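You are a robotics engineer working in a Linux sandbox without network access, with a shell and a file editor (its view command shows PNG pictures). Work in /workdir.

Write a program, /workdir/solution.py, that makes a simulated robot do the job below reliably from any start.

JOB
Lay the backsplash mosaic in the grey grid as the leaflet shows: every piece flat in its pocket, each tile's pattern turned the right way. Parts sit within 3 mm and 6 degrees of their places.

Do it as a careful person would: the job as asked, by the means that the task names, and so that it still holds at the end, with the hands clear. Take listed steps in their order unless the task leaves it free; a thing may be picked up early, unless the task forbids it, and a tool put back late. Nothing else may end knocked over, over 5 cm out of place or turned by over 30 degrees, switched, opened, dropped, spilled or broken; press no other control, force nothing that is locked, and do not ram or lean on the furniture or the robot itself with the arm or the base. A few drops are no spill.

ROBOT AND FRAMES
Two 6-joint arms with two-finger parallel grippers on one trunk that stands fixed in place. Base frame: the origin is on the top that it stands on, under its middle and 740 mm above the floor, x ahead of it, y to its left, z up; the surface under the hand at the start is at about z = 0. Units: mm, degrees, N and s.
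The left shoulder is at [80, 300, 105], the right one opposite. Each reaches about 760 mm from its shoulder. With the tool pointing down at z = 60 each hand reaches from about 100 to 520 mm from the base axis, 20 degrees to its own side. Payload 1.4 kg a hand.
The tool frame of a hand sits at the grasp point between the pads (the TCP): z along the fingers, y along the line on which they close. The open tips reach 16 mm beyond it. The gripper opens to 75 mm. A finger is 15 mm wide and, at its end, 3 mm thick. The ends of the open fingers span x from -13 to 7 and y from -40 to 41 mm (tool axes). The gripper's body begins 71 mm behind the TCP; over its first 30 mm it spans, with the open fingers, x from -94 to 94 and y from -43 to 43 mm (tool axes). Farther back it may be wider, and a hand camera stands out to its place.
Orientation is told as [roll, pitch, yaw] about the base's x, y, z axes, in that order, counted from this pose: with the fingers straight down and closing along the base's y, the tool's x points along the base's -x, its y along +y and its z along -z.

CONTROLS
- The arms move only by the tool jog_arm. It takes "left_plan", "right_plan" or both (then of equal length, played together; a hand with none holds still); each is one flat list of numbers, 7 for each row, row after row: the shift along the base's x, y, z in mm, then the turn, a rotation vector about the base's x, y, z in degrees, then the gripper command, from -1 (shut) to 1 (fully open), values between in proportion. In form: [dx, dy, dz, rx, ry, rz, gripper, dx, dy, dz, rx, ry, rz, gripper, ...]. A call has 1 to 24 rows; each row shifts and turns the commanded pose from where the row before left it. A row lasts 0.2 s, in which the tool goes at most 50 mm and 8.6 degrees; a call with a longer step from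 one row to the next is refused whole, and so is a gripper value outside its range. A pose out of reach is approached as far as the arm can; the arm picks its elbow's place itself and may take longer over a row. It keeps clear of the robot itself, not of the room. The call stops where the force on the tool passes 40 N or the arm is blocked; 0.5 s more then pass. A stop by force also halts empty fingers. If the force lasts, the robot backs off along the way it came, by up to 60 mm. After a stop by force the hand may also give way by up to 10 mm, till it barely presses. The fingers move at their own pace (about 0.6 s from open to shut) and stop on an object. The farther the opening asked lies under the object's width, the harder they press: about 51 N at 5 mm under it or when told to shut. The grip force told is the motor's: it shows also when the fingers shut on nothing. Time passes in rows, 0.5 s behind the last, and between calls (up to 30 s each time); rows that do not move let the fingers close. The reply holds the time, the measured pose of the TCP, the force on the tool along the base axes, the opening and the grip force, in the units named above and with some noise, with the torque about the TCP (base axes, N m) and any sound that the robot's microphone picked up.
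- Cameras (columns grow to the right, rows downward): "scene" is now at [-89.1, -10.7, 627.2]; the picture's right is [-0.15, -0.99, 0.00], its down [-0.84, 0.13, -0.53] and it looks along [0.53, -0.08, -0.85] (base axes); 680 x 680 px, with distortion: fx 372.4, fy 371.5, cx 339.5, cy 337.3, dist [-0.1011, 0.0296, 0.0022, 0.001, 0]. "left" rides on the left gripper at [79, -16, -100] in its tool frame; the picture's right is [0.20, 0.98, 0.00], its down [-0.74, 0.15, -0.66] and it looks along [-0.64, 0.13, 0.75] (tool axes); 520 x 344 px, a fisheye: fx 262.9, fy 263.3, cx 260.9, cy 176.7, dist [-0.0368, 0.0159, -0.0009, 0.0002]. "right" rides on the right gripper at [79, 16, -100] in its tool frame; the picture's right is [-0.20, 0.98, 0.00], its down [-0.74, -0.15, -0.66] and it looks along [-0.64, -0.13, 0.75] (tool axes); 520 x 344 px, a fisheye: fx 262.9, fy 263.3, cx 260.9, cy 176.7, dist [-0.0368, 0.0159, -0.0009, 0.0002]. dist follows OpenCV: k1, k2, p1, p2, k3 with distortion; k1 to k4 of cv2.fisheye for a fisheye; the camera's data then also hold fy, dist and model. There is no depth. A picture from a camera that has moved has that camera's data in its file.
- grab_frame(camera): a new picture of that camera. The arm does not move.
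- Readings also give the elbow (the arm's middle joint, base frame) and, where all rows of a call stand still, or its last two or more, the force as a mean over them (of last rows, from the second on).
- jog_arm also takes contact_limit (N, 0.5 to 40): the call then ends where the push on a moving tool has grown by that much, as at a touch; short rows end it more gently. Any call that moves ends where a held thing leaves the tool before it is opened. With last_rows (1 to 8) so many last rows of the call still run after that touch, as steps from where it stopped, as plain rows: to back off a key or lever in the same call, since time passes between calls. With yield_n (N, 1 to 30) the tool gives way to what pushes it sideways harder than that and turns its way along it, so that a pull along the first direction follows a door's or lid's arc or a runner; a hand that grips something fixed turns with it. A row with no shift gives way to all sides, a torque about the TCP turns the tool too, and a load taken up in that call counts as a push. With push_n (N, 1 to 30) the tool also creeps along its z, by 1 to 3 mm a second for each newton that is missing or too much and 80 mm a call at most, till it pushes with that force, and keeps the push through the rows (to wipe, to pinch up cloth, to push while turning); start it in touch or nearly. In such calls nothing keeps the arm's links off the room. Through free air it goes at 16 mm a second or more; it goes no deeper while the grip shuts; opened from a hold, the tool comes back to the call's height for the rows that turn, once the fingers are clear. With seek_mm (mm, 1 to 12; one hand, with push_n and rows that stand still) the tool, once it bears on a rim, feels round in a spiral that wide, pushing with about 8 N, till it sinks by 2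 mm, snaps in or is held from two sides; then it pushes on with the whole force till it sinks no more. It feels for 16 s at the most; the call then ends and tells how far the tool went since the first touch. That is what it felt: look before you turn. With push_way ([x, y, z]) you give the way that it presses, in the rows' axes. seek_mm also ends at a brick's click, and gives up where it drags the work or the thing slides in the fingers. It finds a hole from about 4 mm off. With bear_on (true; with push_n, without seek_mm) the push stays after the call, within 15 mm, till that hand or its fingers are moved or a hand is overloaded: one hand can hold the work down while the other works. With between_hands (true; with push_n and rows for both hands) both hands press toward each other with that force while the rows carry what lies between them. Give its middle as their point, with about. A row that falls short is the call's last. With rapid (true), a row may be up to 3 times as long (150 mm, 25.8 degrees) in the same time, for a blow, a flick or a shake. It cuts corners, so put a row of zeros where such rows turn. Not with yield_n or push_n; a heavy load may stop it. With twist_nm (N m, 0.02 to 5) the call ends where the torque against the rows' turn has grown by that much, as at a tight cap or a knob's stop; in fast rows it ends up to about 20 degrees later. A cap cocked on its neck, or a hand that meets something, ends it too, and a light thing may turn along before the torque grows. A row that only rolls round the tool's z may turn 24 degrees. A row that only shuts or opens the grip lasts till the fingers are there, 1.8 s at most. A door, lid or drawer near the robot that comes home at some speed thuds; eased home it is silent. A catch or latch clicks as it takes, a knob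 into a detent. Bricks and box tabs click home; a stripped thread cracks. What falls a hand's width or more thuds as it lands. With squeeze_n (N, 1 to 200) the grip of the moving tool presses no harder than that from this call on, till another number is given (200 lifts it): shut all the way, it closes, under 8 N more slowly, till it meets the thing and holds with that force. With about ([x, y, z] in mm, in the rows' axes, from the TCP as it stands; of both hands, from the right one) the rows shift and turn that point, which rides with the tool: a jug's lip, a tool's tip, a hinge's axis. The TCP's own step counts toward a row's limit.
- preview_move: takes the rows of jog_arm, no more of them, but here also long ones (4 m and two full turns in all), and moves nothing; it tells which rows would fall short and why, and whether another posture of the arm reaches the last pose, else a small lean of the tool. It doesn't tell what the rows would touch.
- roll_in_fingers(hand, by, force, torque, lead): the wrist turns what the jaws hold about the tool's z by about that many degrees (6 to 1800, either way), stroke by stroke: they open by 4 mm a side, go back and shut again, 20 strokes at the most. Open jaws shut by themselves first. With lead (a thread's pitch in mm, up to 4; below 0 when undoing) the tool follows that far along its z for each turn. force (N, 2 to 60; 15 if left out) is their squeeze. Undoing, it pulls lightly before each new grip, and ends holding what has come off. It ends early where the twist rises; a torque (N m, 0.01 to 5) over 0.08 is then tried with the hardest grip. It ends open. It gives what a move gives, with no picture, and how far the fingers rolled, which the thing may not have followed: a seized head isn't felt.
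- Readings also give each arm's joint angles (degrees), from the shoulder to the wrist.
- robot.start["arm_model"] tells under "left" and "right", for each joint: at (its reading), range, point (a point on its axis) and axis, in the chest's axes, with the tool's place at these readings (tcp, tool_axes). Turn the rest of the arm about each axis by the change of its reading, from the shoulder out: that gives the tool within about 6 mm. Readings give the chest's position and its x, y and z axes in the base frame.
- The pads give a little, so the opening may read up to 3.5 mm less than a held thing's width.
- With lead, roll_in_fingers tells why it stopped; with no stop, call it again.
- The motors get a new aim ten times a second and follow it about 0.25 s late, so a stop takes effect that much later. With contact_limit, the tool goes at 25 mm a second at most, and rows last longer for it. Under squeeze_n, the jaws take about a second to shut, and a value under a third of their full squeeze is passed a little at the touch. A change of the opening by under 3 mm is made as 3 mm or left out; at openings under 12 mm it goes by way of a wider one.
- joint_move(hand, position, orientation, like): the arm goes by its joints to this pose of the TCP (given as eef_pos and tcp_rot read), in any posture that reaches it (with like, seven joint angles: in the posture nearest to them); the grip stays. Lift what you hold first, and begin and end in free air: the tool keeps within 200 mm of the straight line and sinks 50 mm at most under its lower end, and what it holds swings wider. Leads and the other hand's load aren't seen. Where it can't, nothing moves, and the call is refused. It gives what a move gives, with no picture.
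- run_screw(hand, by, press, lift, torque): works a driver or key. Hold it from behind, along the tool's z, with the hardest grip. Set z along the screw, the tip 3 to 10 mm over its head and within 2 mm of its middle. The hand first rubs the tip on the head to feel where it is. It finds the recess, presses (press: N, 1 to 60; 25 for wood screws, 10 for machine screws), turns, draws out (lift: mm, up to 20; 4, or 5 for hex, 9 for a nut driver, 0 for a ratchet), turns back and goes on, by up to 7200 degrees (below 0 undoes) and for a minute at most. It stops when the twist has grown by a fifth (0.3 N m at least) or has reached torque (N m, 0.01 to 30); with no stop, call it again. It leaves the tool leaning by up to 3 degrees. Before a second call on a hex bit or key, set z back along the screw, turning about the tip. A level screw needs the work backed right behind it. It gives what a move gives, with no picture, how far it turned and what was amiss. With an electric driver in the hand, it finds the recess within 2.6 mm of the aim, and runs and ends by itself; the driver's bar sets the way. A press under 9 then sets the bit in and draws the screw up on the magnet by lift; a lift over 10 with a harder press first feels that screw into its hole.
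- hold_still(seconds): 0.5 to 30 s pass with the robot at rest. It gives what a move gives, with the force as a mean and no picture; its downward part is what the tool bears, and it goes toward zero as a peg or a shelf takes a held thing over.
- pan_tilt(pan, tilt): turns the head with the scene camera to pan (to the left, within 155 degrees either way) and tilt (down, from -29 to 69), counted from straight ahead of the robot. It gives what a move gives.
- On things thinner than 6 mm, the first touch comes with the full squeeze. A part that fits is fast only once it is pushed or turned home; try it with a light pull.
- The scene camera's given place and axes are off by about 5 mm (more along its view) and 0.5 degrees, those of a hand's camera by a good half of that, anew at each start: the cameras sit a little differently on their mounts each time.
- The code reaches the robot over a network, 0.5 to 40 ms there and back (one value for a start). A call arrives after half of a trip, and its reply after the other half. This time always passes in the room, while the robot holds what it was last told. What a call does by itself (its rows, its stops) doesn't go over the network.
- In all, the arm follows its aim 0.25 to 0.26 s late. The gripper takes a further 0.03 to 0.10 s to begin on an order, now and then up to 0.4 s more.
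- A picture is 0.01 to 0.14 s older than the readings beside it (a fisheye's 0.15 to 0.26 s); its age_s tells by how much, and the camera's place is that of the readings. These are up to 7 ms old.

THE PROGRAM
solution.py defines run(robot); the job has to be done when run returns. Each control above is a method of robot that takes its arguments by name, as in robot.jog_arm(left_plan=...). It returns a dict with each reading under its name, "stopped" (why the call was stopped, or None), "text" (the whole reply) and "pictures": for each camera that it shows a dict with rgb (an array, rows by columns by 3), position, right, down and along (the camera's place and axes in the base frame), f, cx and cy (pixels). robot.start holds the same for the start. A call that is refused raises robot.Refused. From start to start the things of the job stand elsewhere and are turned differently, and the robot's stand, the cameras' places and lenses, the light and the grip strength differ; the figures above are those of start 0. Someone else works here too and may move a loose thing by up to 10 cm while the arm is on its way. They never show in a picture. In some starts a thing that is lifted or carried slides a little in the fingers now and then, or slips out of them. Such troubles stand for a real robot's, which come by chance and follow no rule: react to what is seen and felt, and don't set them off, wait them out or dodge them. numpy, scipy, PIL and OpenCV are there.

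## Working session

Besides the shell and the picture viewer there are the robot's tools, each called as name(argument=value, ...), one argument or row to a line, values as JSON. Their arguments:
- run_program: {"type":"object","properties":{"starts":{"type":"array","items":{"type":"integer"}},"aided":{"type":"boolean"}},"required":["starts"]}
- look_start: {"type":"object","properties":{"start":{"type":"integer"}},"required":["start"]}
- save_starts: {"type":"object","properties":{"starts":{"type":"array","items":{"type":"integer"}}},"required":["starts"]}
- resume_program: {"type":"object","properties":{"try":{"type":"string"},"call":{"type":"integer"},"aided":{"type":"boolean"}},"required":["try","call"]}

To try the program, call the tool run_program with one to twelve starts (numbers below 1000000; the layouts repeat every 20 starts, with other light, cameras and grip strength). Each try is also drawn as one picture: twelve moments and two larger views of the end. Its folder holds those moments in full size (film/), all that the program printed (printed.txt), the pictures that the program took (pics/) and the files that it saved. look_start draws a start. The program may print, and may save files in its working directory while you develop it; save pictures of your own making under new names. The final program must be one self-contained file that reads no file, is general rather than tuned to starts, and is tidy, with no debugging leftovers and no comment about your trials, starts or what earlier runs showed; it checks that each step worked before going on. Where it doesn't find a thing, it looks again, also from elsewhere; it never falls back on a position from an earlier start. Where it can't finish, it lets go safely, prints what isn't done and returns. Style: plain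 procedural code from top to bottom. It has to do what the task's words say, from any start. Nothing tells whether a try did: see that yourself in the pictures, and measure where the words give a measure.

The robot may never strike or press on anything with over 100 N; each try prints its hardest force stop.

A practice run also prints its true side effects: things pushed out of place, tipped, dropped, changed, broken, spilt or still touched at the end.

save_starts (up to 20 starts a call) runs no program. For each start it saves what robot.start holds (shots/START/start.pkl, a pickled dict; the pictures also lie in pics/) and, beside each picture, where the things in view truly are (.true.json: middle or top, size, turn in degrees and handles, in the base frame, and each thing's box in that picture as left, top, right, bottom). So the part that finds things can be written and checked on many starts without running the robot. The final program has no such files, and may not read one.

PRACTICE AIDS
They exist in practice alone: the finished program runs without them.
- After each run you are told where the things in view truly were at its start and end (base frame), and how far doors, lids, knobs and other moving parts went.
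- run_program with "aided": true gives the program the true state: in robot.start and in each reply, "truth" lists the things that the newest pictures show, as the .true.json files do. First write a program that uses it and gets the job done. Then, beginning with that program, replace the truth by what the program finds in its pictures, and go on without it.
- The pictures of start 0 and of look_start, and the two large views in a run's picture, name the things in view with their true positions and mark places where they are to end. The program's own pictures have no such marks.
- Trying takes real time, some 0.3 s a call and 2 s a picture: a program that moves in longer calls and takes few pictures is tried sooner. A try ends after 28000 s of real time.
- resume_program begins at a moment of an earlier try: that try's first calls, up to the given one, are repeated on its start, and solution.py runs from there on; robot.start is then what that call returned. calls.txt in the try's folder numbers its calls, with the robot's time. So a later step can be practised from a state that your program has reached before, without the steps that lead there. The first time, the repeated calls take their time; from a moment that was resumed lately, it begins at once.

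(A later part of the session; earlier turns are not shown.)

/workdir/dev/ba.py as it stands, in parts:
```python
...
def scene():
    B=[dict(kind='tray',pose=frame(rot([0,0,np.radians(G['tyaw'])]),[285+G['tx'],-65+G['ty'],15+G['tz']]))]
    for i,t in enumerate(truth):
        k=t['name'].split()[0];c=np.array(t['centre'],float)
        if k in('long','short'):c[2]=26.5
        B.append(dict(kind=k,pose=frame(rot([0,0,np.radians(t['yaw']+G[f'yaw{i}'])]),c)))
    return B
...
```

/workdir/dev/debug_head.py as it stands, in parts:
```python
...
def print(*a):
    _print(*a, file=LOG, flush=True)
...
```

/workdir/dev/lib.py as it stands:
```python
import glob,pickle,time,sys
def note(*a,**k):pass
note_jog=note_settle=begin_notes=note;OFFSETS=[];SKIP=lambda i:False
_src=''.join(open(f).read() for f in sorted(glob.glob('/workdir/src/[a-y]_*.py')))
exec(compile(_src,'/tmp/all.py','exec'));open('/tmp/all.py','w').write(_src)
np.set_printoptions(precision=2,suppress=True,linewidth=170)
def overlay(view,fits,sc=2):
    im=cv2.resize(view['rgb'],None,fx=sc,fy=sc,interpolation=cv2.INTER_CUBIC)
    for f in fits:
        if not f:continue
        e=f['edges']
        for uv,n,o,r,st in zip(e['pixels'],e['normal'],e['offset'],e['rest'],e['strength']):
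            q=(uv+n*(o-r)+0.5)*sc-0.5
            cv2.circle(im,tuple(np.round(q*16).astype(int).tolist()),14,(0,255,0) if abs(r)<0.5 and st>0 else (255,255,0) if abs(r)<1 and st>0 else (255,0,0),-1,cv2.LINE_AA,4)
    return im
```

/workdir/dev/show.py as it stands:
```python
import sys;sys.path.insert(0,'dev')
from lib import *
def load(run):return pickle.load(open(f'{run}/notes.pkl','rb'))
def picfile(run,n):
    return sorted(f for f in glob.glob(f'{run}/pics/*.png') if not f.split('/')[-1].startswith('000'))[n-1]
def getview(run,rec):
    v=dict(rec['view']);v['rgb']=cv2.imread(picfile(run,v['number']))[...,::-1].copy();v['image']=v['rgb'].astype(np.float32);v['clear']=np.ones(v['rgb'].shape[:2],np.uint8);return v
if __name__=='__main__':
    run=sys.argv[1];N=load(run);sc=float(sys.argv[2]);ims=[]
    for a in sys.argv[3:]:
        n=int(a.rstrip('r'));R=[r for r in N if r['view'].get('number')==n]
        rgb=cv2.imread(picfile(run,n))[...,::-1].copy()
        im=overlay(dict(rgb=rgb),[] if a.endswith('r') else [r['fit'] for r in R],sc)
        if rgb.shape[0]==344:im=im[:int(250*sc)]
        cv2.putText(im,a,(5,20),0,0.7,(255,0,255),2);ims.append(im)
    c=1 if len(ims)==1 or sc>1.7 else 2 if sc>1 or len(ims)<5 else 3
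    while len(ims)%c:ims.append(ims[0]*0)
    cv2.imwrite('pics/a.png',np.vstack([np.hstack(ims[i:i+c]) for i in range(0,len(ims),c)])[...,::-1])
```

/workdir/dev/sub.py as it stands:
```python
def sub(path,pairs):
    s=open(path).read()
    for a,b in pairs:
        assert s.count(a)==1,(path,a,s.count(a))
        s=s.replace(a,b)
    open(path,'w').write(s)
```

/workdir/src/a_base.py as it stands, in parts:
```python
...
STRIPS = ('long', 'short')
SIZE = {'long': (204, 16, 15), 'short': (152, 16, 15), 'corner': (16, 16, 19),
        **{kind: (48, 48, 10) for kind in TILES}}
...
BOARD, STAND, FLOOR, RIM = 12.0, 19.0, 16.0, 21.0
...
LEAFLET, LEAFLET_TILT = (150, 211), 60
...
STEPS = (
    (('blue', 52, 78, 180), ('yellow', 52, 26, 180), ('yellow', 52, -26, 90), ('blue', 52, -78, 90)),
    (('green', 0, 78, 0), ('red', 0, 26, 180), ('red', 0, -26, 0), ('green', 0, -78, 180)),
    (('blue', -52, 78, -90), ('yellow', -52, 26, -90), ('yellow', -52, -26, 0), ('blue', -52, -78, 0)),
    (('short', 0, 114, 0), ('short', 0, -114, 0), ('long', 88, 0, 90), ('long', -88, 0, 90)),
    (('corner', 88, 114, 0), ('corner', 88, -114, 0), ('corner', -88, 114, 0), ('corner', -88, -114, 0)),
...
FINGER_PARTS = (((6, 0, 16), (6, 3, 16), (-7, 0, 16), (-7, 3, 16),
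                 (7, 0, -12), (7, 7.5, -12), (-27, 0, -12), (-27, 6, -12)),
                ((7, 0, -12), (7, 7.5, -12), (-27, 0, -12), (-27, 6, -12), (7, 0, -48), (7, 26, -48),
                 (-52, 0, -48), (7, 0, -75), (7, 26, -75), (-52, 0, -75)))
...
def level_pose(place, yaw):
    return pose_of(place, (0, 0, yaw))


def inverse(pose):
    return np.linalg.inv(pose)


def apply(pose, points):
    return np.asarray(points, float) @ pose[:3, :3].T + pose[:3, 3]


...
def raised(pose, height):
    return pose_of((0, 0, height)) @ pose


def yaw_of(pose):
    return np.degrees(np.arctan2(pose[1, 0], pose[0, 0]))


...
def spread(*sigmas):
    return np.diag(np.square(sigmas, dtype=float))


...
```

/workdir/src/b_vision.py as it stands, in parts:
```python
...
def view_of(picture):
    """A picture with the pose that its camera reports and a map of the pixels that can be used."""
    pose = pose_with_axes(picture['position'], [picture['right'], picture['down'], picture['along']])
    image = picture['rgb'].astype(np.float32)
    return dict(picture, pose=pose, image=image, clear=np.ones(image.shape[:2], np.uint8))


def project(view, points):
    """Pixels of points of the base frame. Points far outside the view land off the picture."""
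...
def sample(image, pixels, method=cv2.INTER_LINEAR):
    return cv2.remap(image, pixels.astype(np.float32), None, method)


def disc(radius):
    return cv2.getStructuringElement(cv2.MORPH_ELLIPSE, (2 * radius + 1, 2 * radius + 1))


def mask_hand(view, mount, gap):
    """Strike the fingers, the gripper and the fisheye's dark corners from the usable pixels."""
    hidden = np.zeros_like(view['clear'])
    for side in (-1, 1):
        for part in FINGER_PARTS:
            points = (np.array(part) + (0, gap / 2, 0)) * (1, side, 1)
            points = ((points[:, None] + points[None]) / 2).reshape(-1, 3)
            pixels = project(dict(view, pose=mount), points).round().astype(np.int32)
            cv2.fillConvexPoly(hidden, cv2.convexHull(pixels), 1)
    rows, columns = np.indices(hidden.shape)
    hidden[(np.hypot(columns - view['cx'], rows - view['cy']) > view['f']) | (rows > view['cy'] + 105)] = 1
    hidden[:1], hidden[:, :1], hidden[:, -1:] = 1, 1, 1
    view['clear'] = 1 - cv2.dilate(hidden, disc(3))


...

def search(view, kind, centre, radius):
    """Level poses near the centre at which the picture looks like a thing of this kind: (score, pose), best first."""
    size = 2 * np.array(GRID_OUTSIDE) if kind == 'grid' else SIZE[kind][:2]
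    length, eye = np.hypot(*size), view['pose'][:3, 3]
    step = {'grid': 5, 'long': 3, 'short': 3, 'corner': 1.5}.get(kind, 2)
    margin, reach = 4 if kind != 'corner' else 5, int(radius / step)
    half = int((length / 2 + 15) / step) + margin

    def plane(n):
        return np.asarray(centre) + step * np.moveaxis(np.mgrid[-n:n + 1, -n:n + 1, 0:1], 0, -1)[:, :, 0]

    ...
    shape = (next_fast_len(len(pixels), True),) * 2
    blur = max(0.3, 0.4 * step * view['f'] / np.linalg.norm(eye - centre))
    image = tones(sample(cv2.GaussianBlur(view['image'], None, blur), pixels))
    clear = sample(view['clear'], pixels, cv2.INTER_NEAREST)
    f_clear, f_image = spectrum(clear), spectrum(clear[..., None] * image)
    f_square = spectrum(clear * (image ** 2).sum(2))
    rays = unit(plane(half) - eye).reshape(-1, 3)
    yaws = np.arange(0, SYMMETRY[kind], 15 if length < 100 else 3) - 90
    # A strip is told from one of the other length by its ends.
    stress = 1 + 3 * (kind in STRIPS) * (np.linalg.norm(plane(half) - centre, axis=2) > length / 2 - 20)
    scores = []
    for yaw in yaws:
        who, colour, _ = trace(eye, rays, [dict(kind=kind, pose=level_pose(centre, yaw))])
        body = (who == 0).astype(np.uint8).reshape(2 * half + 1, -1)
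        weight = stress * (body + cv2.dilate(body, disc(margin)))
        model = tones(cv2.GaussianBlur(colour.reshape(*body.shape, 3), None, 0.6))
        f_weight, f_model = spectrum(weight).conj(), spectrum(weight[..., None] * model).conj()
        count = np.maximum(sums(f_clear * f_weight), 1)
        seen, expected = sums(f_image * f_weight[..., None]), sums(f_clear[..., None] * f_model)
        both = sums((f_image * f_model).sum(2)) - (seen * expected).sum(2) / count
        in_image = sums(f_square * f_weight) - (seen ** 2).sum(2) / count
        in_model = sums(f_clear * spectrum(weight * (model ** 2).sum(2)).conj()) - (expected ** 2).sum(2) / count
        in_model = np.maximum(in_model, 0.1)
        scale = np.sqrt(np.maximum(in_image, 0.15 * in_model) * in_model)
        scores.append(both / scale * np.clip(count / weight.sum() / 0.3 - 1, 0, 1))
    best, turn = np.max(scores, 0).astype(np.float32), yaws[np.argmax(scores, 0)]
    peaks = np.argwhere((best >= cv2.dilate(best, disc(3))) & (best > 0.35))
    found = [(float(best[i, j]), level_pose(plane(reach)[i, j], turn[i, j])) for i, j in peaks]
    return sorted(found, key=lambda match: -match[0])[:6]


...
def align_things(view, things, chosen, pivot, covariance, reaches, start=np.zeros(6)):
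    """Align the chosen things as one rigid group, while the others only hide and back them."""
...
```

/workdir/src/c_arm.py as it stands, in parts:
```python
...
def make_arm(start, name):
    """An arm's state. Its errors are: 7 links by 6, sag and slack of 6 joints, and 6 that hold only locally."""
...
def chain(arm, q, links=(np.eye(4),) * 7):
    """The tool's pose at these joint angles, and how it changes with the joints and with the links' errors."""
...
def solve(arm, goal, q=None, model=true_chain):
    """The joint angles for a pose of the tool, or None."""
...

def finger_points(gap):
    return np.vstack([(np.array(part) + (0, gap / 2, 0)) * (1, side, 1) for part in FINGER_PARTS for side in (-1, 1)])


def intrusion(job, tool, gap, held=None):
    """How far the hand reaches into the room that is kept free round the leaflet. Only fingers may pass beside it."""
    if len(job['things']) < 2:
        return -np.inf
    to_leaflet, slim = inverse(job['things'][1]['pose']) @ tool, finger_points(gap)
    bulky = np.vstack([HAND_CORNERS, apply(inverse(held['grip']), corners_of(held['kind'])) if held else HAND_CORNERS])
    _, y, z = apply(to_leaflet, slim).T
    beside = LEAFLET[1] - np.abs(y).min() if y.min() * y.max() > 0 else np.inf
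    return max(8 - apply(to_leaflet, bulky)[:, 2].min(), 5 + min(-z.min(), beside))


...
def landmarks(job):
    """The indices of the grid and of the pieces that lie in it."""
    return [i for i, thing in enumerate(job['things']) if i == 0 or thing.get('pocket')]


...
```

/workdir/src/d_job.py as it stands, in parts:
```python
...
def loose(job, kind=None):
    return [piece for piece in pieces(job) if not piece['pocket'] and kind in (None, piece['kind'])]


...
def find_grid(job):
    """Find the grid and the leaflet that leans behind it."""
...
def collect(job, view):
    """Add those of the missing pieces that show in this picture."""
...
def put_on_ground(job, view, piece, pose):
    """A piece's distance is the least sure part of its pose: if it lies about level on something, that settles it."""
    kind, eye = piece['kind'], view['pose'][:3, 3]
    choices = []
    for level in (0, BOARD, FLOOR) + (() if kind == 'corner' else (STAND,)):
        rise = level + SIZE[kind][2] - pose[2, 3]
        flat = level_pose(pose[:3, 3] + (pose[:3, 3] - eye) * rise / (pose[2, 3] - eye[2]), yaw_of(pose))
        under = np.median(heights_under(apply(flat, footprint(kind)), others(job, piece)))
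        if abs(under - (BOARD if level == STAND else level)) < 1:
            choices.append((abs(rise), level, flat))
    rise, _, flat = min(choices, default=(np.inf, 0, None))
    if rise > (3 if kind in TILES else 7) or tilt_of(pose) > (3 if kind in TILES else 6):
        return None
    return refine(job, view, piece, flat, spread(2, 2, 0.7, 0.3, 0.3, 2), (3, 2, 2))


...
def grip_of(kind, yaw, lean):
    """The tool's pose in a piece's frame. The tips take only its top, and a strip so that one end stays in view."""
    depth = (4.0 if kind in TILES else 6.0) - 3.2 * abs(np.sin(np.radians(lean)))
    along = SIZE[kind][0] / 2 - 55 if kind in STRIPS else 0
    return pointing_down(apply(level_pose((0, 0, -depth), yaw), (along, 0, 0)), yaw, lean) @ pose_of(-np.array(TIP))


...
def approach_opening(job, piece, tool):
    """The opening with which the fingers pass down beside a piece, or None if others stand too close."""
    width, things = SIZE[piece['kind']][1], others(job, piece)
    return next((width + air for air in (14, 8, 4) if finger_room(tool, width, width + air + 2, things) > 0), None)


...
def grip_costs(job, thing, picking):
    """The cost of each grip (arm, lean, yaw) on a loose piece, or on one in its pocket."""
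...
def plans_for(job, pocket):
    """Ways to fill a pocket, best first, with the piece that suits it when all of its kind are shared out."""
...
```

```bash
    """Ways to fill a pocket, best first, with the piece that suits it when all of its kind are shared out."""
    kind = pocket['kind']
    candidates = loose(job, kind)
    pockets = [pocket] + [p for p in job['pockets'] if p['kind'] == kind and not p['piece'] and p is not pocket]
    picks = [grip_costs(job, piece, True) for piece in candidates]
    drops = [grip_costs(job, p, False) for p in pockets]

    def pairings(pick, drop):
        return sorted((a + b, name, lean, yaw, turned - yaw) for (name, lean, yaw), a in pick.items()
                      for (name2, lean2, turned), b in drop.items()
                      if (name, lean) == (name2, lean2) and (turned - yaw) % SYMMETRY[kind] == 0)

    table = [[pairings(pick, drop) for pick in picks] for drop in drops]
    costs = np.array([[min(ways[0][0], 200) if ways else 300 for ways in row] for row in table])
    plans = []
    for index, piece in enumerate(candidates):
        rest = np.delete(costs[1:], index, axis=1)
        later = rest[linear_sum_assignment(rest)].sum() + 3 * len(piece['failed']) - 1000 * in_grid(job, piece)
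        plans += [dict(cost=cost + later + 6 * piece['failed'].count((name, yaw)), piece=piece, key=(name, yaw),
                       arm=next(arm for arm in job['arms'] if arm['name'] == name),
                       tag=(name, lean, yaw, turn, round(float(cost), 1)),  # DEBUG
                       grip=grip_of(kind, yaw, lean), target=pocket['pose'] @ level_pose((0, 0, 0), turn))
                  for cost, name, lean, yaw, turn in table[0][index]]
    return sorted(plans, key=lambda plan: plan['cost'])


def allowed(job, plan):
    """Ask the robot whether it can stand at the plan's poses without meeting itself."""
    arm = plan['arm']
    make_room(job, arm)
    for pose in (plan['piece']['pose'] @ plan['grip'], plan['target'] @ plan['grip']):
        above, down = solve(arm, raised(pose, HOVER)), solve(arm, pose)
        keys = list(np.linspace(arm['aim'], above, 13)[1:]) + [down]
        text = job['robot'].preview_move(**{arm['name'] + '_plan': sum(rows_through(arm, keys), [])})['text']
        if 'fall short' in text:
            print('   preview', plan['tag'], text[:200])  # DEBUG
            return False
    return True


# ---------------------------------------------------------------- handling a piece

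def holds(arm, piece):
    return abs(arm['gap'] + 1.5 - SIZE[piece['kind']][1]) < 4


def see_in_hand(job, arm, view):
    """Measure how the held piece sits between the fingers. False if it is gone or can't be made out."""
    piece, tool = arm['held'], tool_pose(arm)
    if not holds(arm, piece):
        return False
    axes, was, fits = np.kron(np.eye(2), tool[:3, :3]), inverse(piece['taken']), []
    slides = [(0, 0)] + [(x, pitch) for x in (0, -8, 8) for pitch in (0, -12, 12)]
    for index, (x, pitch) in enumerate(slides):
        guess = tool @ motion_about(np.array(TIP), np.array([x, 0, 0, 0, pitch, 0])) @ was
        sigmas = spread(4, 0.4, 1.5, 1, 8, 0.7) if index else spread(1.5, 0.4, 0.8, 1, 2, 0.7)
        fits.append(refine(job, view, piece, guess, axes @ sigmas @ axes.T, (12, 8, 6, 4, 2, 2)[2 * (not index):]))
        if fits[-1][1] > 0.8:
            break
    pose, share = max(fits, key=lambda fit: fit[1])
    print('   hand', len(fits), round(share, 2), difference(inverse(tool) @ pose, was), 'gap', arm['gap'])  # DEBUG
    if share < 0.55:
        return False
    piece['pose'], piece['grip'] = pose, inverse(pose) @ tool
    if share > fits[0][1]:
        piece['taken'] = piece['grip']
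    return True


def carry_pose(piece, tool):
    """This pose of the tool, raised or lowered so that its load passes over everything on the board."""
    return raised(tool, CARRY - apply(tool @ inverse(piece['grip']), corners_of(piece['kind']))[:, 2].min())


def pick(job, arm, piece, grip):
    """Take a piece and lift it. False if it wasn't where it was thought to be, or didn't come along."""
    kind, was = piece['kind'], piece['pose']
    hover = raised(was @ grip, max(HOVER, CARRY + 30 - (was @ grip)[2, 3]))
    rise(job, arm, CARRY + 25)
    if not move(job, arm, hover, wide(kind), 1):
        return False
    if not locate(job, look(job, arm), piece):
        give_up_on(job, piece)
        return False
    change = difference(piece['pose'], was)
    if np.linalg.norm(change[:2]) > 20 or np.linalg.norm(change[3:]) > 10:
        return False
    opening = approach_opening(job, piece, piece['pose'] @ grip)
    if opening is None or not move(job, arm, raised(piece['pose'] @ grip, 14), rest=2):
        return False
    pose, share = refine(job, look(job, arm), piece, piece['pose'], spread(2, 2, 1, 0.7, 0.7, 2), (6, 4, 2, 2))
    print('   close', round(share, 2), difference(pose, piece['pose']), pose[:3, 3], round(tilt_of(pose), 1))  # DEBUG
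    if share < 0.5:
        return False
    piece['pose'], arm['opening'] = pose, opening
    if not settle(job, arm, pose @ grip, 0.6):
        return False
    set_fingers(job, arm, 0)
    if not holds(arm, piece):
        print('   empty', arm['gap'])  # DEBUG
        set_fingers(job, arm, opening)
        return False
    # The pads centre and square the piece; along them it stays as it lay.
    off = difference(inverse(tool_pose(arm)) @ pose, inverse(grip))
    in_hand = motion_about(inverse(grip)[:3, 3], off * (1, 0, 1, 0, 1, 0)) @ inverse(grip)
    arm['held'], piece['grip'], piece['taken'], piece['home'] = piece, inverse(in_hand), inverse(in_hand), pose
    return move(job, arm, carry_pose(piece, tool_pose(arm)))


def miss_of(kind, pose, target):
    """How far a piece's lower corners lie from their places in the pocket: along it, across it and above it."""
    return apply(inverse(target) @ pose, corners_of(kind)) - corners_of(kind)


def play_used(kind, pose, target):
    """The share of the pocket's play that a piece at this pose takes up."""
    play = (1.4, 1.4) if kind in TILES else (1.4, 2.2) if kind in STRIPS else (2.2, 2.2)
    return np.max(np.abs(miss_of(kind, pose, target)[:, :2]) / play)


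def place(job, arm, target):
    """Lower the held piece into its pocket, steering by the camera, and let go. False if that couldn't be done."""
    piece = arm['held']
    kind = piece['kind']
    target = target @ pose_of(OFFSETS.pop(0)) if OFFSETS else target  # DEBUG
    if not move(job, arm, carry_pose(piece, target @ piece['grip']), rest=1):
        return False
    if not see_in_hand(job, arm, look(job, arm)) or strain(job, arm, target @ piece['grip'], arm['gap']) == np.inf:
        return False
    over = 21 if kind == 'corner' else 15
    if not (move(job, arm, raised(target @ piece['grip'], over), rest=2) and see_in_hand(job, arm, look(job, arm))):
        return False
    for attempt in range(7):
        height = max(5, release_height(job, piece, target @ piece['grip']))
        came_down = settle(job, arm, raised(target @ piece['grip'], height), 0.45 if kind in TILES else 0.55)
        view = look(job, arm)
        if not see_in_hand(job, arm, view):
            return False
        miss = miss_of(kind, piece['pose'], target); print('   servo', came_down, view['located'], miss[:, :2].mean(0), np.abs(miss[:, :2]).max(0), miss[:, 2], round(height, 1))  # DEBUG
        if came_down and view['located'] and play_used(kind, piece['pose'], target) < 0.5 + 0.05 * attempt:
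            arm['held'] = None
            set_fingers(job, arm, SIZE[kind][1] + 4)
            return True
    return False


def put_back(job, arm):
    """Set the held piece down where it was taken."""
    piece = arm['held']
    tool = piece['home'] @ piece['grip']
    for goal in (carry_pose(piece, tool_pose(arm)), carry_pose(piece, tool), raised(tool, 8), raised(tool, 1)):
        if not (holds(arm, piece) and move(job, arm, goal, rest=1)):
            break
    arm['held'] = None
    set_fingers(job, arm, SIZE[piece['kind']][1] + 6)


def find_fallen(job, arm):
    """Look under the hand for the piece that has left it."""
    piece, arm['held'] = arm['held'], None
    print('   FALLEN', piece['pose'][:3, 3], arm['gap'])  # DEBUG
    piece['pose'] = level_pose(np.r_[piece['pose'][:2, 3], FLOOR + SIZE[piece['kind']][2]], yaw_of(piece['pose']))
    here = tool_pose(arm)
    move(job, arm, raised(here, max(0, CARRY + 35 - here[2, 3])), OPEN, 4)
    if not locate(job, look(job, arm), piece):
        job['things'] = others(job, piece)


def lies_flat(job, arm, piece, target, grip):
    """Look at a piece that was let go over its pocket. True if it has dropped in."""
    kind = piece['kind']
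    move(job, arm, raised(tool_pose(arm), 8))
    move(job, arm, raised(target @ grip, 22), wide(kind), 2)
    piece['pose'] = target
    view = look(job, arm)
    pose, share = refine(job, view, piece, target, spread(2, 2, 1.5, 3, 3, 2), (8, 5, 3, 2, 2))
    flat, flat_share = refine(job, view, piece, target, spread(2, 2, 0.01, 0.01, 0.01, 2), (6, 4, 2, 2))
    used = play_used(kind, flat, target)
    seated = flat_share > max(0.6, share - 0.1) and used < 1.25 and tilt_of(pose) < (2.2 if kind in TILES else 5)
    print('   SEAT', seated, round(share, 2), difference(pose, target), 'flat', round(flat_share, 2), difference(flat, target)[[0, 1, 5]], round(used, 2))  # DEBUG
    piece['pose'] = flat if seated else pose
    return seated


def rub_home(job, arm, piece, target, grip):
    """Press the fingertips on a tile that rides on a rib, and slide it in circles until it drops in."""
    tips = apply(grip, TIP)
    touch = target @ pose_of(-tips * (0, 0, 1) + (0, 0, 6.5 * np.hypot(grip[2, 0], grip[2, 1]))) @ grip
    off = (piece['pose'] - target)[:3, 3] * (1, 1, 0)
    if not move(job, arm, raised(pose_of(off) @ touch, 8), 22, 2):
        return
    first = np.arctan2(-off[1], -off[0])
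    shifts = [off + (0, 0, 3), off, off + (0, 0, -2), (0, 0, -2)]
    shifts += [(radius * np.cos(first + angle), radius * np.sin(first + angle), -2)
               for angle, radius in zip(np.linspace(0, 4 * np.pi, 17), np.r_[[5] * 9, np.linspace(4.5, 0, 8)])]
    aims = [solve(arm, pose_of(shift) @ touch, arm['q']) for shift in shifts]
    if all(aim is not None for aim in aims):
        jog(job, arm, [aim + 0.5 * arm['bias'] for aim in aims], 1)
        print('   rubbed', difference(tool_pose(arm), touch), arm['force'])  # DEBUG


def seat(job, arm, piece, target, grip):
    """Check that a piece lies flat in its pocket, and help it there if it doesn't."""
    for _ in range(3):
        if lies_flat(job, arm, piece, target, grip):
            return True
        if piece['kind'] not in TILES or play_used(piece['kind'], piece['pose'], target) > 6:
            return False
        rub_home(job, arm, piece, target, grip)
    return lies_flat(job, arm, piece, target, grip)


def fill(job, pocket):
    """One attempt to fill a pocket."""
    kind = pocket['kind']
    if not loose(job, kind):
        survey(job, [kind])
    plan = next((plan for plan in plans_for(job, pocket)[:20] if allowed(job, plan)), None)
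    if plan is None:
        print('NO PLAN', pocket['name'])  # DEBUG
        for piece in loose(job, kind):
            give_up_on(job, piece)
        return
    arm, piece = plan['arm'], plan['piece']
    print(pocket['name'], plan['tag'], piece['pose'][:2, 3].round(), 't', job['time'], '#', job['shots'])  # DEBUG
    if pick(job, arm, piece, plan['grip']) and place(job, arm, plan['target']):
        if seat(job, arm, piece, plan['target'], plan['grip']):
            piece['pocket'], pocket['piece'] = pocket, piece
            return
    print('   FAILED')  # DEBUG
    piece['failed'].append(plan['key'])
    if arm['held'] and holds(arm, piece):
        put_back(job, arm)
    elif arm['held']:
        find_fallen(job, arm)


def run(robot):
    job = dict(robot=robot, arms=[make_arm(robot.start, name) for name in ('left', 'right')], things=[], doubts=[])
    begin_notes(job)  # DEBUG
    if not find_grid(job):
        print('Not done: the grid was not found.')
        return
    grid = job['things'][0]['pose']
    job['pockets'] = [dict(kind=kind, name=f'{kind} piece at ({x}, {y})', piece=None,
                           pose=grid @ level_pose((x, y, SIZE[kind][2]), yaw))
                      for step in STEPS for kind, x, y, yaw in step]
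    survey(job, SIZE)
    for arm in job['arms']:
        arm['ready'] = calibrate(job, arm)
    for pocket in job['pockets']:
        if SKIP(job['pockets'].index(pocket) if 0 else [p is pocket for p in job['pockets']].index(True)): continue  # DEBUG
        for _ in range(6):
            if not pocket['piece']:
                fill(job, pocket)
    make_room(job, None)
E
cat > dev/debug_head.py <<'E'

import pickle, time, traceback
np.set_printoptions(precision=2, suppress=True, linewidth=190)
NOTES, JOGS, JOB = [], [], {}
def begin_notes(job):
    JOB['job'] = job; job['time'] = 0
def note(tag, view, fit, job=None, arm=None):
    rec = dict(tag=tag, view={k: v for k, v in view.items() if k not in ('rgb', 'image', 'clear')}, fit=fit)
    if job:
        rec['things'] = [dict(kind=t['kind'], pose=t['pose'], pocket=bool(t.get('pocket'))) for t in job['things']]
    if arm:
        rec['arm'] = {k: v for k, v in arm.items() if k in ('name', 'q', 'play', 'gap', 'mount', 'errors')}
    if fit:
        rec['fit'] = dict(fit, edges={k: v.astype(np.float32) for k, v in fit['edges'].items() if k in ('pixels', 'normal', 'offset', 'rest', 'strength', 'owner', 'trust')})
    NOTES.append(rec)
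    if tag in ('grid', 'mount', 'head'):
        print('     #%d' % view.get('number', -1), tag, fit and (round(float(fit['share']), 2), fit['count']), fit and fit['x'])
def note_jog(arm, before, part, reply, arrived):
    arm['force'] = reply[arm['name'] + '_ft_force']; JOB['job']['time'] = reply['time_s']
    JOGS.append(dict(arm=arm['name'], before=before, aim0=arm['aim'], aims=np.array(part), q=arm['q'], gap=arm['gap'], opening=arm['opening'], force=arm['force'], t=reply['time_s'], held=bool(arm['held']), stopped=reply['stopped']))
    if not arrived:
        print('   STOP', reply['stopped'], part[-1] - arm['q'], tool_pose(arm)[:3, 3], arm['gap'], arm['force'])
    for line in reply['text'].splitlines():
        if 'sound' in line.lower() or 'heard' in line.lower():
            print('   SOUND', line[:200])
def note_settle(arm, q, way, error):
    JOGS[-1].update(goal=q, way=way, error=error, bias=arm['bias'])
    print('      settle', error, arm['bias'])
_run = run
_print = print
LOG = open('log.txt', 'w')
def print(*a):
    _print(*a, file=LOG, flush=True)
def run(robot):
    t = time.time(); c = time.process_time()
    try:
        _run(robot)
    except SystemExit:
        pass
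    except Exception:
        print(traceback.format_exc()); _print(traceback.format_exc()[-600:])
    _print('real', round(time.time() - t), 'cpu', round(time.process_time() - c), 'empty', [i for i, p in enumerate(JOB['job'].get('pockets', [])) if not p['piece'] and not SKIP(i)])
    pickle.dump(NOTES, open('notes.pkl', 'wb')); pickle.dump(JOGS, open('jogs.pkl', 'wb'))
E
sed -i "s/'VERBOSE=0\\\\nLIMIT=20\\\\nOFFSETS=\[\]\\\\n'/'SKIP=lambda i:False\\\\nOFFSETS=[]\\\\n'/" dev/build.py; cat dev/build.py; sed -i 's/^def note(\*a,\*\*k):pass/def note(*a,**k):pass\nnote_jog=note_settle=begin_notes=note;OFFSETS=[];SKIP=lambda i:False/' dev/lib.py; python3 dev/build.py debug; grep -n "^def rise\|rise = \|rise, _" src/*.py; grep -n "wide" src/d_job.py | head
```

```text
import glob,sys,re
src=''.join(open(f).read() for f in sorted(glob.glob('/workdir/src/[a-y]_*.py')))
if sys.argv[1]=='clean':
    src=''.join(l for l in src.splitlines(True) if '# DEBUG' not in l)
else:
    src+=open('/workdir/dev/debug_head.py').read()+'SKIP=lambda i:False\nOFFSETS=[]\n'+'\n'.join(sys.argv[2:])+'\n'
compile(src,'x','exec');open('/workdir/solution.py','w').write(src)
src/c_arm.py:226:def rise(job, arm, height):
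src/d_job.py:137:        rise = level + SIZE[kind][2] - pose[2, 3]
src/d_job.py:142:    rise, _, flat = min(choices, default=(np.inf, 0, None))
171:def wide(kind):
183:def finger_room(tool, narrow, wide, things):
185:    points = [(x, side * (gap / 2 + out), z) for side in (-1, 1) for gap in np.linspace(narrow, wide, 4)
216:                for height, gap in ((0, SIZE[kind][1] + 14), (14, wide(kind)), (HOVER, wide(kind))):
308:    if not move(job, arm, hover, wide(kind), 1):
401:    move(job, arm, raised(target @ grip, 22), wide(kind), 2)
```

```bash
cd /workdir && sed -i 's/^def finger_room(tool, narrow, wide, things)/def finger_room(tool, least, most, things)/; s/np.linspace(narrow, wide, 4)/np.linspace(least, most, 4)/; s/        rise = level + SIZE/        lift = level + SIZE/; s/(pose\[:3, 3\] - eye) \* rise/(pose[:3, 3] - eye) * lift/; s/choices.append((abs(rise)/choices.append((abs(lift)/; s/    rise, _, flat = min/    lift, _, flat = min/; s/    if rise > (3 if/    if lift > (3 if/' src/d_job.py && cat > dev/t6.py <<'E'
import sys;sys.path.insert(0,'dev')
import lib
from lib import *
import builtins
def setup(s,quiet=True):
    st=pickle.load(open(f'shots/{s}/start.pkl','rb'))
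    job=dict(arms=[make_arm(st,n) for n in('left','right')],things=[],doubts=[])
    def hv(job):
        view=view_of(st['pictures']['scene'])
        if job['things']:
            fit = align_things(view, job['things'], landmarks(job), view['pose'][:3, 3],spread(6, 6, 6, 0.6, 0.6, 0.6), (8, 5, 3, 2));view['pose'] = inverse(fit['motion']) @ view['pose']
        yield view
    lib.head_views=hv
    if quiet:lib.print=lambda *a:0
    assert find_grid(job);grid=job['things'][0]['pose']
    job['pockets']=[dict(kind=kind,name=f'{kind} piece at ({x}, {y})',piece=None,pose=grid@level_pose((x,y,SIZE[kind][2]),yaw)) for step in STEPS for kind,x,y,yaw in step]
    collect(job,next(hv(job)))
    for a in job['arms']:a['ready']=True
    return job
if __name__=='__main__':
  for s in map(int,sys.argv[1:]):
    t=time.time();job=setup(s);t1=time.time();out=[];G=job['things'][0]['pose']
    for p in job['pockets']:
        if not loose(job,p['kind']):out.append('none');continue
        pl=plans_for(job,p)
        if not pl:out.append('NOPLAN '+p['kind']+str([apply(inverse(G),x['pose'][:3,3])[:2].round() for x in loose(job,p['kind'])]));continue
        pl=pl[0];out.append('%s%d:%.0f'%(pl['tag'][0][0],pl['tag'][1],pl['tag'][4]));pc=pl['piece'];pc['pose']=pl['target'];pc['pocket']=p;p['piece']=pc
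    print(s,round(t1-t),round(time.time()-t1),' '.join(out))
E
python3 dev/t6.py 0 1 2 3 10 18
```

```text
0 12 13 l0:2 r0:2 r0:4 r0:4 r0:2 l0:4 r0:3 r0:3 l0:2 l0:3 l0:4 r0:4 l0:2 r0:2 r-7:3 l-7:4 l0:3 r0:2 l0:3 r0:3
1 12 11 r0:2 r7:5 r0:2 r-7:3 r0:1 l7:9 none r0:2 r0:1 r7:5 r0:2 none l0:3 NOPLAN short[array([-27., 396.])] r-7:5 r0:2 r-7:4 r0:1 l0:2 r7:5
2 13 12 l-14:6 r0:2 r-14:6 r0:2 r0:2 l-14:13 r0:3 r0:3 l0:2 l-7:5 r0:3 r0:4 l-7:3 r0:2 r0:3 l-14:8 r-22:14 r-22:12 l-14:8 NOPLAN corner[array([192., 441.])]
3 13 13 l-7:3 r0:2 r0:2 r0:3 r0:1 r0:3 l-14:11 r0:3 l0:2 l0:4 r0:3 r0:3 l0:2 r-14:7 r0:2 l-14:8 l-7:4 r-22:12 l0:3 r0:3
10 13 12 l-14:6 r0:2 r-7:4 r0:2 r0:2 r0:3 l-22:14 r0:3 l0:2 l-7:5 r0:3 r0:4 l-7:3 NOPLAN short[array([-24., 396.])] r0:3 none l-22:13 r0:2 r0:2 NOPLAN corner[array([182., 210.])]
18 12 13 l-14:6 r0:2 r-7:3 r0:2 r0:2 r0:3 l-22:15 r0:3 l0:2 l-7:6 r0:3 r0:3 l-7:3 NOPLAN short[array([-24., 393.])] r7:7 r0:2 l-22:12 r0:2 l-14:7 r0:3
```

```bash
cd /workdir && python3 - <<'E'
import sys;sys.path.insert(0,'dev')
from sub import sub
sub('src/b_vision.py',[
("""    # A strip is told from one of the other length by its ends.
    stress = 1 + 3 * (kind in STRIPS) * (np.linalg.norm(plane(half) - centre, axis=2) > length / 2 - 20)
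""",""),
("weight = stress * (body + cv2.dilate(body, disc(margin)))","weight = body + cv2.dilate(body, disc(margin))"),
("""    return sorted(found, key=lambda match: -match[0])[:6]
""","""    if kind in STRIPS:
        found = [(score - 0.25 * false_ends(view, kind, pose), pose) for score, pose in found]
    return sorted(found, key=lambda match: -match[0])[:6]
"""),
("def search(view",'''def false_ends(view, kind, pose):
    """At how many of its ends a strip of this length doesn't end in the picture."""
    reach = SIZE[kind][0] / 2 + np.array([-16, -12, -8, 14, 18, 22])
    pixels = project(view, apply(pose, [[(side * x, 0, 0) for x in reach] for side in (-1, 1)]))
    blue = np.log(sample(view['image'], pixels)[..., 2] + 15)
    hidden = sample(view['clear'], pixels, cv2.INTER_NEAREST).min(1) == 0
    return np.sum(np.where(hidden, 0.2, np.median(blue[:, :3], 1) - np.median(blue[:, 3:], 1) < 0.2))


def search(view'''),
])
E
cat > dev/t7.py <<'E'
import sys;sys.path.insert(0,'dev')
from t6 import *
from show import load,getview
views=[]
for s in range(0,20,2):
    job=setup(s) if 0 else None
    st=pickle.load(open(f'shots/{s}/start.pkl','rb'));v=view_of(st['pictures']['scene'])
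    sc,G=search(v,'grid',np.array([300,0,FLOOR]),300)[0];views.append((s,v,G))
for run in('runs/008_start0','runs/008_start2'):
    import json,glob
    f=sorted(glob.glob(run+'/pics/*scene.json'))[-1];p=json.load(open(f));p['rgb']=cv2.imread(f[:-4]+'png')[...,::-1].copy();v=view_of(p)
    sc,G=search(v,'grid',np.array([300,0,FLOOR]),300)[0];views.append((run,v,G))
for s,v,G in views:
    o=[]
    for kind in STRIPS:
        F=[m for x in(-150,30,210) for y in range(-450,451,180) for m in search(v,kind,apply(G,(x,y,18)),92)]
        o.append(kind+' '+' '.join('%.2f(%d,%d)'%(sc,*apply(inverse(G),p[:3,3])[:2]) for sc,p in sorted(F,key=lambda m:-m[0])[:4]))
    print(s,*o)
E
python3 dev/t7.py; cat > dev/t8.py <<'E'
import sys;sys.path.insert(0,'dev')
from t6 import *
job=setup(10);G=job['things'][0]['pose']
for c in loose(job,'corner'):
    print(apply(inverse(G),c['pose'][:3,3]),yaw_of(c['pose']),{k:round(float(v),1) for k,v in grip_costs(job,c,True).items()})
for p in job['pockets'][16:]:print(p['name'],{k:round(float(v)) for k,v in grip_costs(job,p,False).items() if k[0]=='left'})
E
python3 dev/t8.py | cut -c1-600
```

```text
[  99.59 -339.92   15.  ] -15.000000000000002 {('right', 0, 0): 1.6, ('right', -7, 0): 1.2, ('right', -14, 0): 2.5, ('right', -22, 0): 5.3, ('right', 0, 90): 1.0, ('right', -7, 90): 1.7, ('right', 7, 90): 1.4, ('right', -14, 90): 3.4, ('right', 14, 90): 2.8, ('right', -22, 90): 7.1, ('right', 22, 90): 5.6, ('right', 0, 270): 0.9, ('right', -7, 270): 1.4, ('right', 7, 270): 1.5, ('right', -14, 270): 2.8, ('right', 14, 270): 3.2, ('right', -22, 270): 5.7, ('right', 22, 270): 6.8}
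[ 118.24 -239.25   15.  ] -75.0 {('right', 0, 0): 0.9, ('right', -7, 0): 1.2, ('right', 7, 0): 1.8, ('right', -14, 0): 2.6, ('right', -22, 0): 5.4, ('right', 0, 90): 1.2, ('right', -7, 90): 1.2, ('right', -14, 90): 2.4, ('right', -22, 90): 5.3, ('right', 0, 180): 2.4, ('right', -7, 180): 5.1, ('right', 7, 180): 2.1, ('right', -14, 180): 18.2, ('right', 14, 180): 3.2, ('right', 22, 180): 5.9}
[137.64 132.89  15.  ] -89.99999999999999 {('left', -22, 0): 7.0, ('left', -22, 90): 6.1, ('right', -22, 90): 7.2, ('left', 22, 180): 27.1}
[182.01 209.76  15.  ] -75.0 {}
corner piece at (88, 114) {('left', -14, 0): 4, ('left', -22, 0): 6, ('left', -14, 270): 4, ('left', -22, 270): 6}
corner piece at (88, -114) {}
corner piece at (-88, 114) {('left', 0, 0): 1, ('left', -7, 0): 1, ('left', 7, 0): 1, ('left', -14, 0): 3, ('left', 14, 0): 4, ('left', -22, 0): 5, ('left', 7, 180): 7, ('left', 14, 180): 5, ('left', 22, 180): 7, ('left', 0, 270): 1, ('left', -7, 270): 1, ('left', 7, 270): 2, ('left', -14, 270): 2, ('left', -22, 270): 5}
corner piece at (-88, -114) {}Traceback (most recent call last):
  File "/workdir/dev/t7.py", line 12, in <module>
    sc,G=search(v,'grid',np.array([300,0,FLOOR]),300)[0];views.append((run,v,G))
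         ~~~~~~~~~~~~~~~~~~~~~~~~~~~~~~~~~~~~~~~~~~~~^^^
IndexError: list index out of range
```

```bash
cd /workdir && ls runs/008_start0/pics | head -8; cat > dev/t8.py <<'E'
import sys;sys.path.insert(0,'dev')
from t6 import *
job=setup(10);G=job['things'][0]['pose'];arm=job['arms'][0];print(arm['limits'].T)
c=loose(job,'corner')[-1];c['pose']=G@level_pose((194,213,3),-75)
print(apply(inverse(G)@job['things'][1]['pose'],(-150,211,0)))
for yaw in(0,90,180,270):
  for lean in(-35,-22,-7,7,22):
    T=c['pose']@grip_of('corner',yaw,lean)
    print(yaw,lean,[round(intrusion(job,raised(T,h),g)) for h,g in((0,30),(14,43),(45,43))],approach_opening(job,c,T),solve(arm,raised(T,45)))
E
python3 dev/t8.py
```

```text
000_left.json
000_left.png
000_right.json
000_right.png
000_scene.json
000_scene.png
009_scene.json
009_scene.png
[[-148.  -88.   14.  -88.    2. -118.]
 [ 173.  118.  175.   88.  178.  118.]]
[180.31 185.85 -16.  ]
0 -35 [29, 22, 7] 30 [ 17.13  41.06  62.79  55.97  60.77 -53.04]
0 -22 [29, 22, 7] 30 [ 21.18  52.71  39.25  74.79  72.29 -52.22]
0 -7 [31, 25, 9] 30 None
0 7 [35, 28, 13] 30 None
0 22 [53, 46, 31] 30 None
90 -35 [16, 11, -5] 30 [ 29.06  35.58  72.63  44.9  113.29  37.93]
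90 -22 [18, 12, -3] 30 [ 25.75  48.41  47.38  67.08 104.01  38.14]
90 -7 [43, 36, 20] 30 None
90 7 [72, 65, 49] 30 None
90 22 [99, 92, 77] 30 None
180 -35 [69, 62, 46] 30 None
180 -22 [53, 46, 31] 30 None
180 -7 [35, 28, 13] 30 None
180 7 [31, 24, 9] 30 [ 17.49  48.39  49.1   78.79  84.06 122.2 ]
180 22 [29, 22, 7] 30 [ 12.83  39.23  70.17  60.09  70.56 119.16]
270 -35 [133, 126, 110] 30 None
270 -22 [103, 96, 81] 30 None
270 -7 [73, 66, 50] 30 None
270 7 [43, 36, 21] 30 [  28.77   43.74   57.29   73.86   94.79 -136.92]
270 22 [17, 12, -4] 30 [  32.72   32.71   81.06   50.89  105.96 -134.93]
```

```bash
cd /workdir && python3 - <<'E'
import sys;sys.path.insert(0,'dev')
from sub import sub
sub('src/c_arm.py',[
("""def finger_points(gap):
    return np.vstack([(np.array(part) + (0, gap / 2, 0)) * (1, side, 1) for part in FINGER_PARTS for side in (-1, 1)])


""",""),
("""    to_leaflet, slim = inverse(job['things'][1]['pose']) @ tool, finger_points(gap)
""","""    to_leaflet, slim = inverse(job['things'][1]['pose']) @ tool, np.vstack(finger_hulls(gap))
"""),
("""    beside = LEAFLET[1] - np.abs(y).min() if y.min() * y.max() > 0 else np.inf
    return max(8 - apply(to_leaflet, bulky)[:, 2].min(), 5 + min(-z.min(), beside))
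""","""    return max(8 - apply(to_leaflet, bulky)[:, 2].min(), 4 + np.minimum(-z, LEAFLET[1] - np.abs(y)).max())
"""),
])
sub('src/b_vision.py',[
("""    for side in (-1, 1):
        for part in FINGER_PARTS:
            points = (np.array(part) + (0, gap / 2, 0)) * (1, side, 1)
            points = ((points[:, None] + points[None]) / 2).reshape(-1, 3)
            pixels = project(dict(view, pose=mount), points).round().astype(np.int32)
            cv2.fillConvexPoly(hidden, cv2.convexHull(pixels), 1)
""","""    for points in finger_hulls(gap):
        pixels = project(dict(view, pose=mount), points).round().astype(np.int32)
        cv2.fillConvexPoly(hidden, cv2.convexHull(pixels), 1)
"""),
("def mask_hand(",'''def finger_hulls(gap):
    """Points all over each convex part of the two fingers, in tool axes."""
    parts = [(np.array(part) + (0, gap / 2, 0)) * (1, side, 1) for part in FINGER_PARTS for side in (-1, 1)]
    return [((2 * part[:, None] + part) / 3).reshape(-1, 3) for part in parts]


def mask_hand('''),
])
E
python3 dev/t8.py | grep -v None; sed -i "s/'\/pics\/\*scene.json'))\[-1\]/'\/pics\/*scene.json'))[1]/" dev/t7.py; ls runs/008_start0/pics | grep scene;  ls runs/008_start2/pics | grep scene; python3 -c "
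import json;print(json.load(open('runs/008_start0/pics/009_scene.json')))"
```

```text
[[-148.  -88.   14.  -88.    2. -118.]
 [ 173.  118.  175.   88.  178.  118.]]
[180.31 185.85 -16.  ]
0 -35 [29, 22, 7] 30 [ 17.13  41.06  62.79  55.97  60.77 -53.04]
0 -22 [29, 22, 7] 30 [ 21.18  52.71  39.25  74.79  72.29 -52.22]
90 -35 [-2, 2, -6] 30 [ 29.06  35.58  72.63  44.9  113.29  37.93]
90 -22 [10, 3, -4] 30 [ 25.75  48.41  47.38  67.08 104.01  38.14]
180 7 [31, 24, 9] 30 [ 17.49  48.39  49.1   78.79  84.06 122.2 ]
180 22 [29, 22, 7] 30 [ 12.83  39.23  70.17  60.09  70.56 119.16]
270 7 [43, 36, 21] 30 [  28.77   43.74   57.29   73.86   94.79 -136.92]
270 22 [10, 3, -5] 30 [  32.72   32.71   81.06   50.89  105.96 -134.93]
000_scene.json
000_scene.png
009_scene.json
009_scene.png
012_scene.json
012_scene.png
325_scene.json
325_scene.png
328_scene.json
328_scene.png
000_scene.json
000_scene.png
009_scene.json
009_scene.png
012_scene.json
012_scene.png
337_scene.json
337_scene.png
348_scene.json
348_scene.png
359_scene.json
359_scene.png
362_scene.json
362_scene.png
365_scene.json
365_scene.png
401_scene.json
401_scene.png
404_scene.json
404_scene.png
407_scene.json
407_scene.png
410_scene.json
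410_scene.png
413_scene.json
413_scene.png
416_scene.json
416_scene.png
419_scene.json
419_scene.png
422_scene.json
422_scene.png
425_scene.json
425_scene.png
428_scene.json
428_scene.png
431_scene.json
431_scene.png
434_scene.json
434_scene.png
485_scene.json
485_scene.png
488_scene.json
488_scene.png
{'position': [-89.1, -10.7, 627.2], 'right': [-0.1504, -0.9886, 0.0], 'down': [-0.836, 0.1272, -0.5338], 'along': [0.5278, -0.0803, -0.8456], 'f': 372.4, 'cx': 339.5, 'cy': 337.3, 'fy': 371.5, 'dist': [-0.1011, 0.0296, 0.0022, 0.001, 0], 'model': 'radial', 'age_s': 0.042}
```

```bash
cd /workdir && cat > dev/t9.py <<'E'
import sys;sys.path.insert(0,'dev')
from lib import *
ims=[]
for s,n in((0,'right'),(2,'right'),(9,'left'),(13,'left')):
    st=pickle.load(open(f'shots/{s}/start.pkl','rb'));v=view_of(st['pictures']['scene']);arm=make_arm(st,n);T=chain(arm,arm['q'])[0]
    c=project(v,apply(T,(0,0,-60))).astype(int);x0,y0=max(c[0]-70,0),c[1]-80;sc=5
    im=cv2.resize(v['rgb'][y0:y0+150,x0:x0+140],None,fx=sc,fy=sc,interpolation=cv2.INTER_CUBIC)
    im=(255*(im/255.)**0.6).astype(np.uint8)
    for z,col in((-71,(255,0,0)),(-101,(0,255,0))):
        P=project(v,apply(T,[(94,43,z),(94,-43,z),(-94,-43,z),(-94,43,z)]))
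        cv2.polylines(im,[((P-(x0,y0))*sc).astype(np.int32)],True,col,1)
    for p in project(v,apply(T,[(0,39,16),(0,-39,16),(79,16*(-1 if n=='left' else 1),-100)])):cv2.circle(im,tuple(((p-(x0,y0))*sc).astype(int).tolist()),4,(255,255,0),-1)
    ims.append(im)
cv2.imwrite('pics/a.png',np.vstack([np.hstack(ims[:2]),np.hstack(ims[2:])])[...,::-1])
E
python3 dev/t9.py; cp runs/008_start2/film/03*.png pics/z1.png
```

```text
(no output)
```

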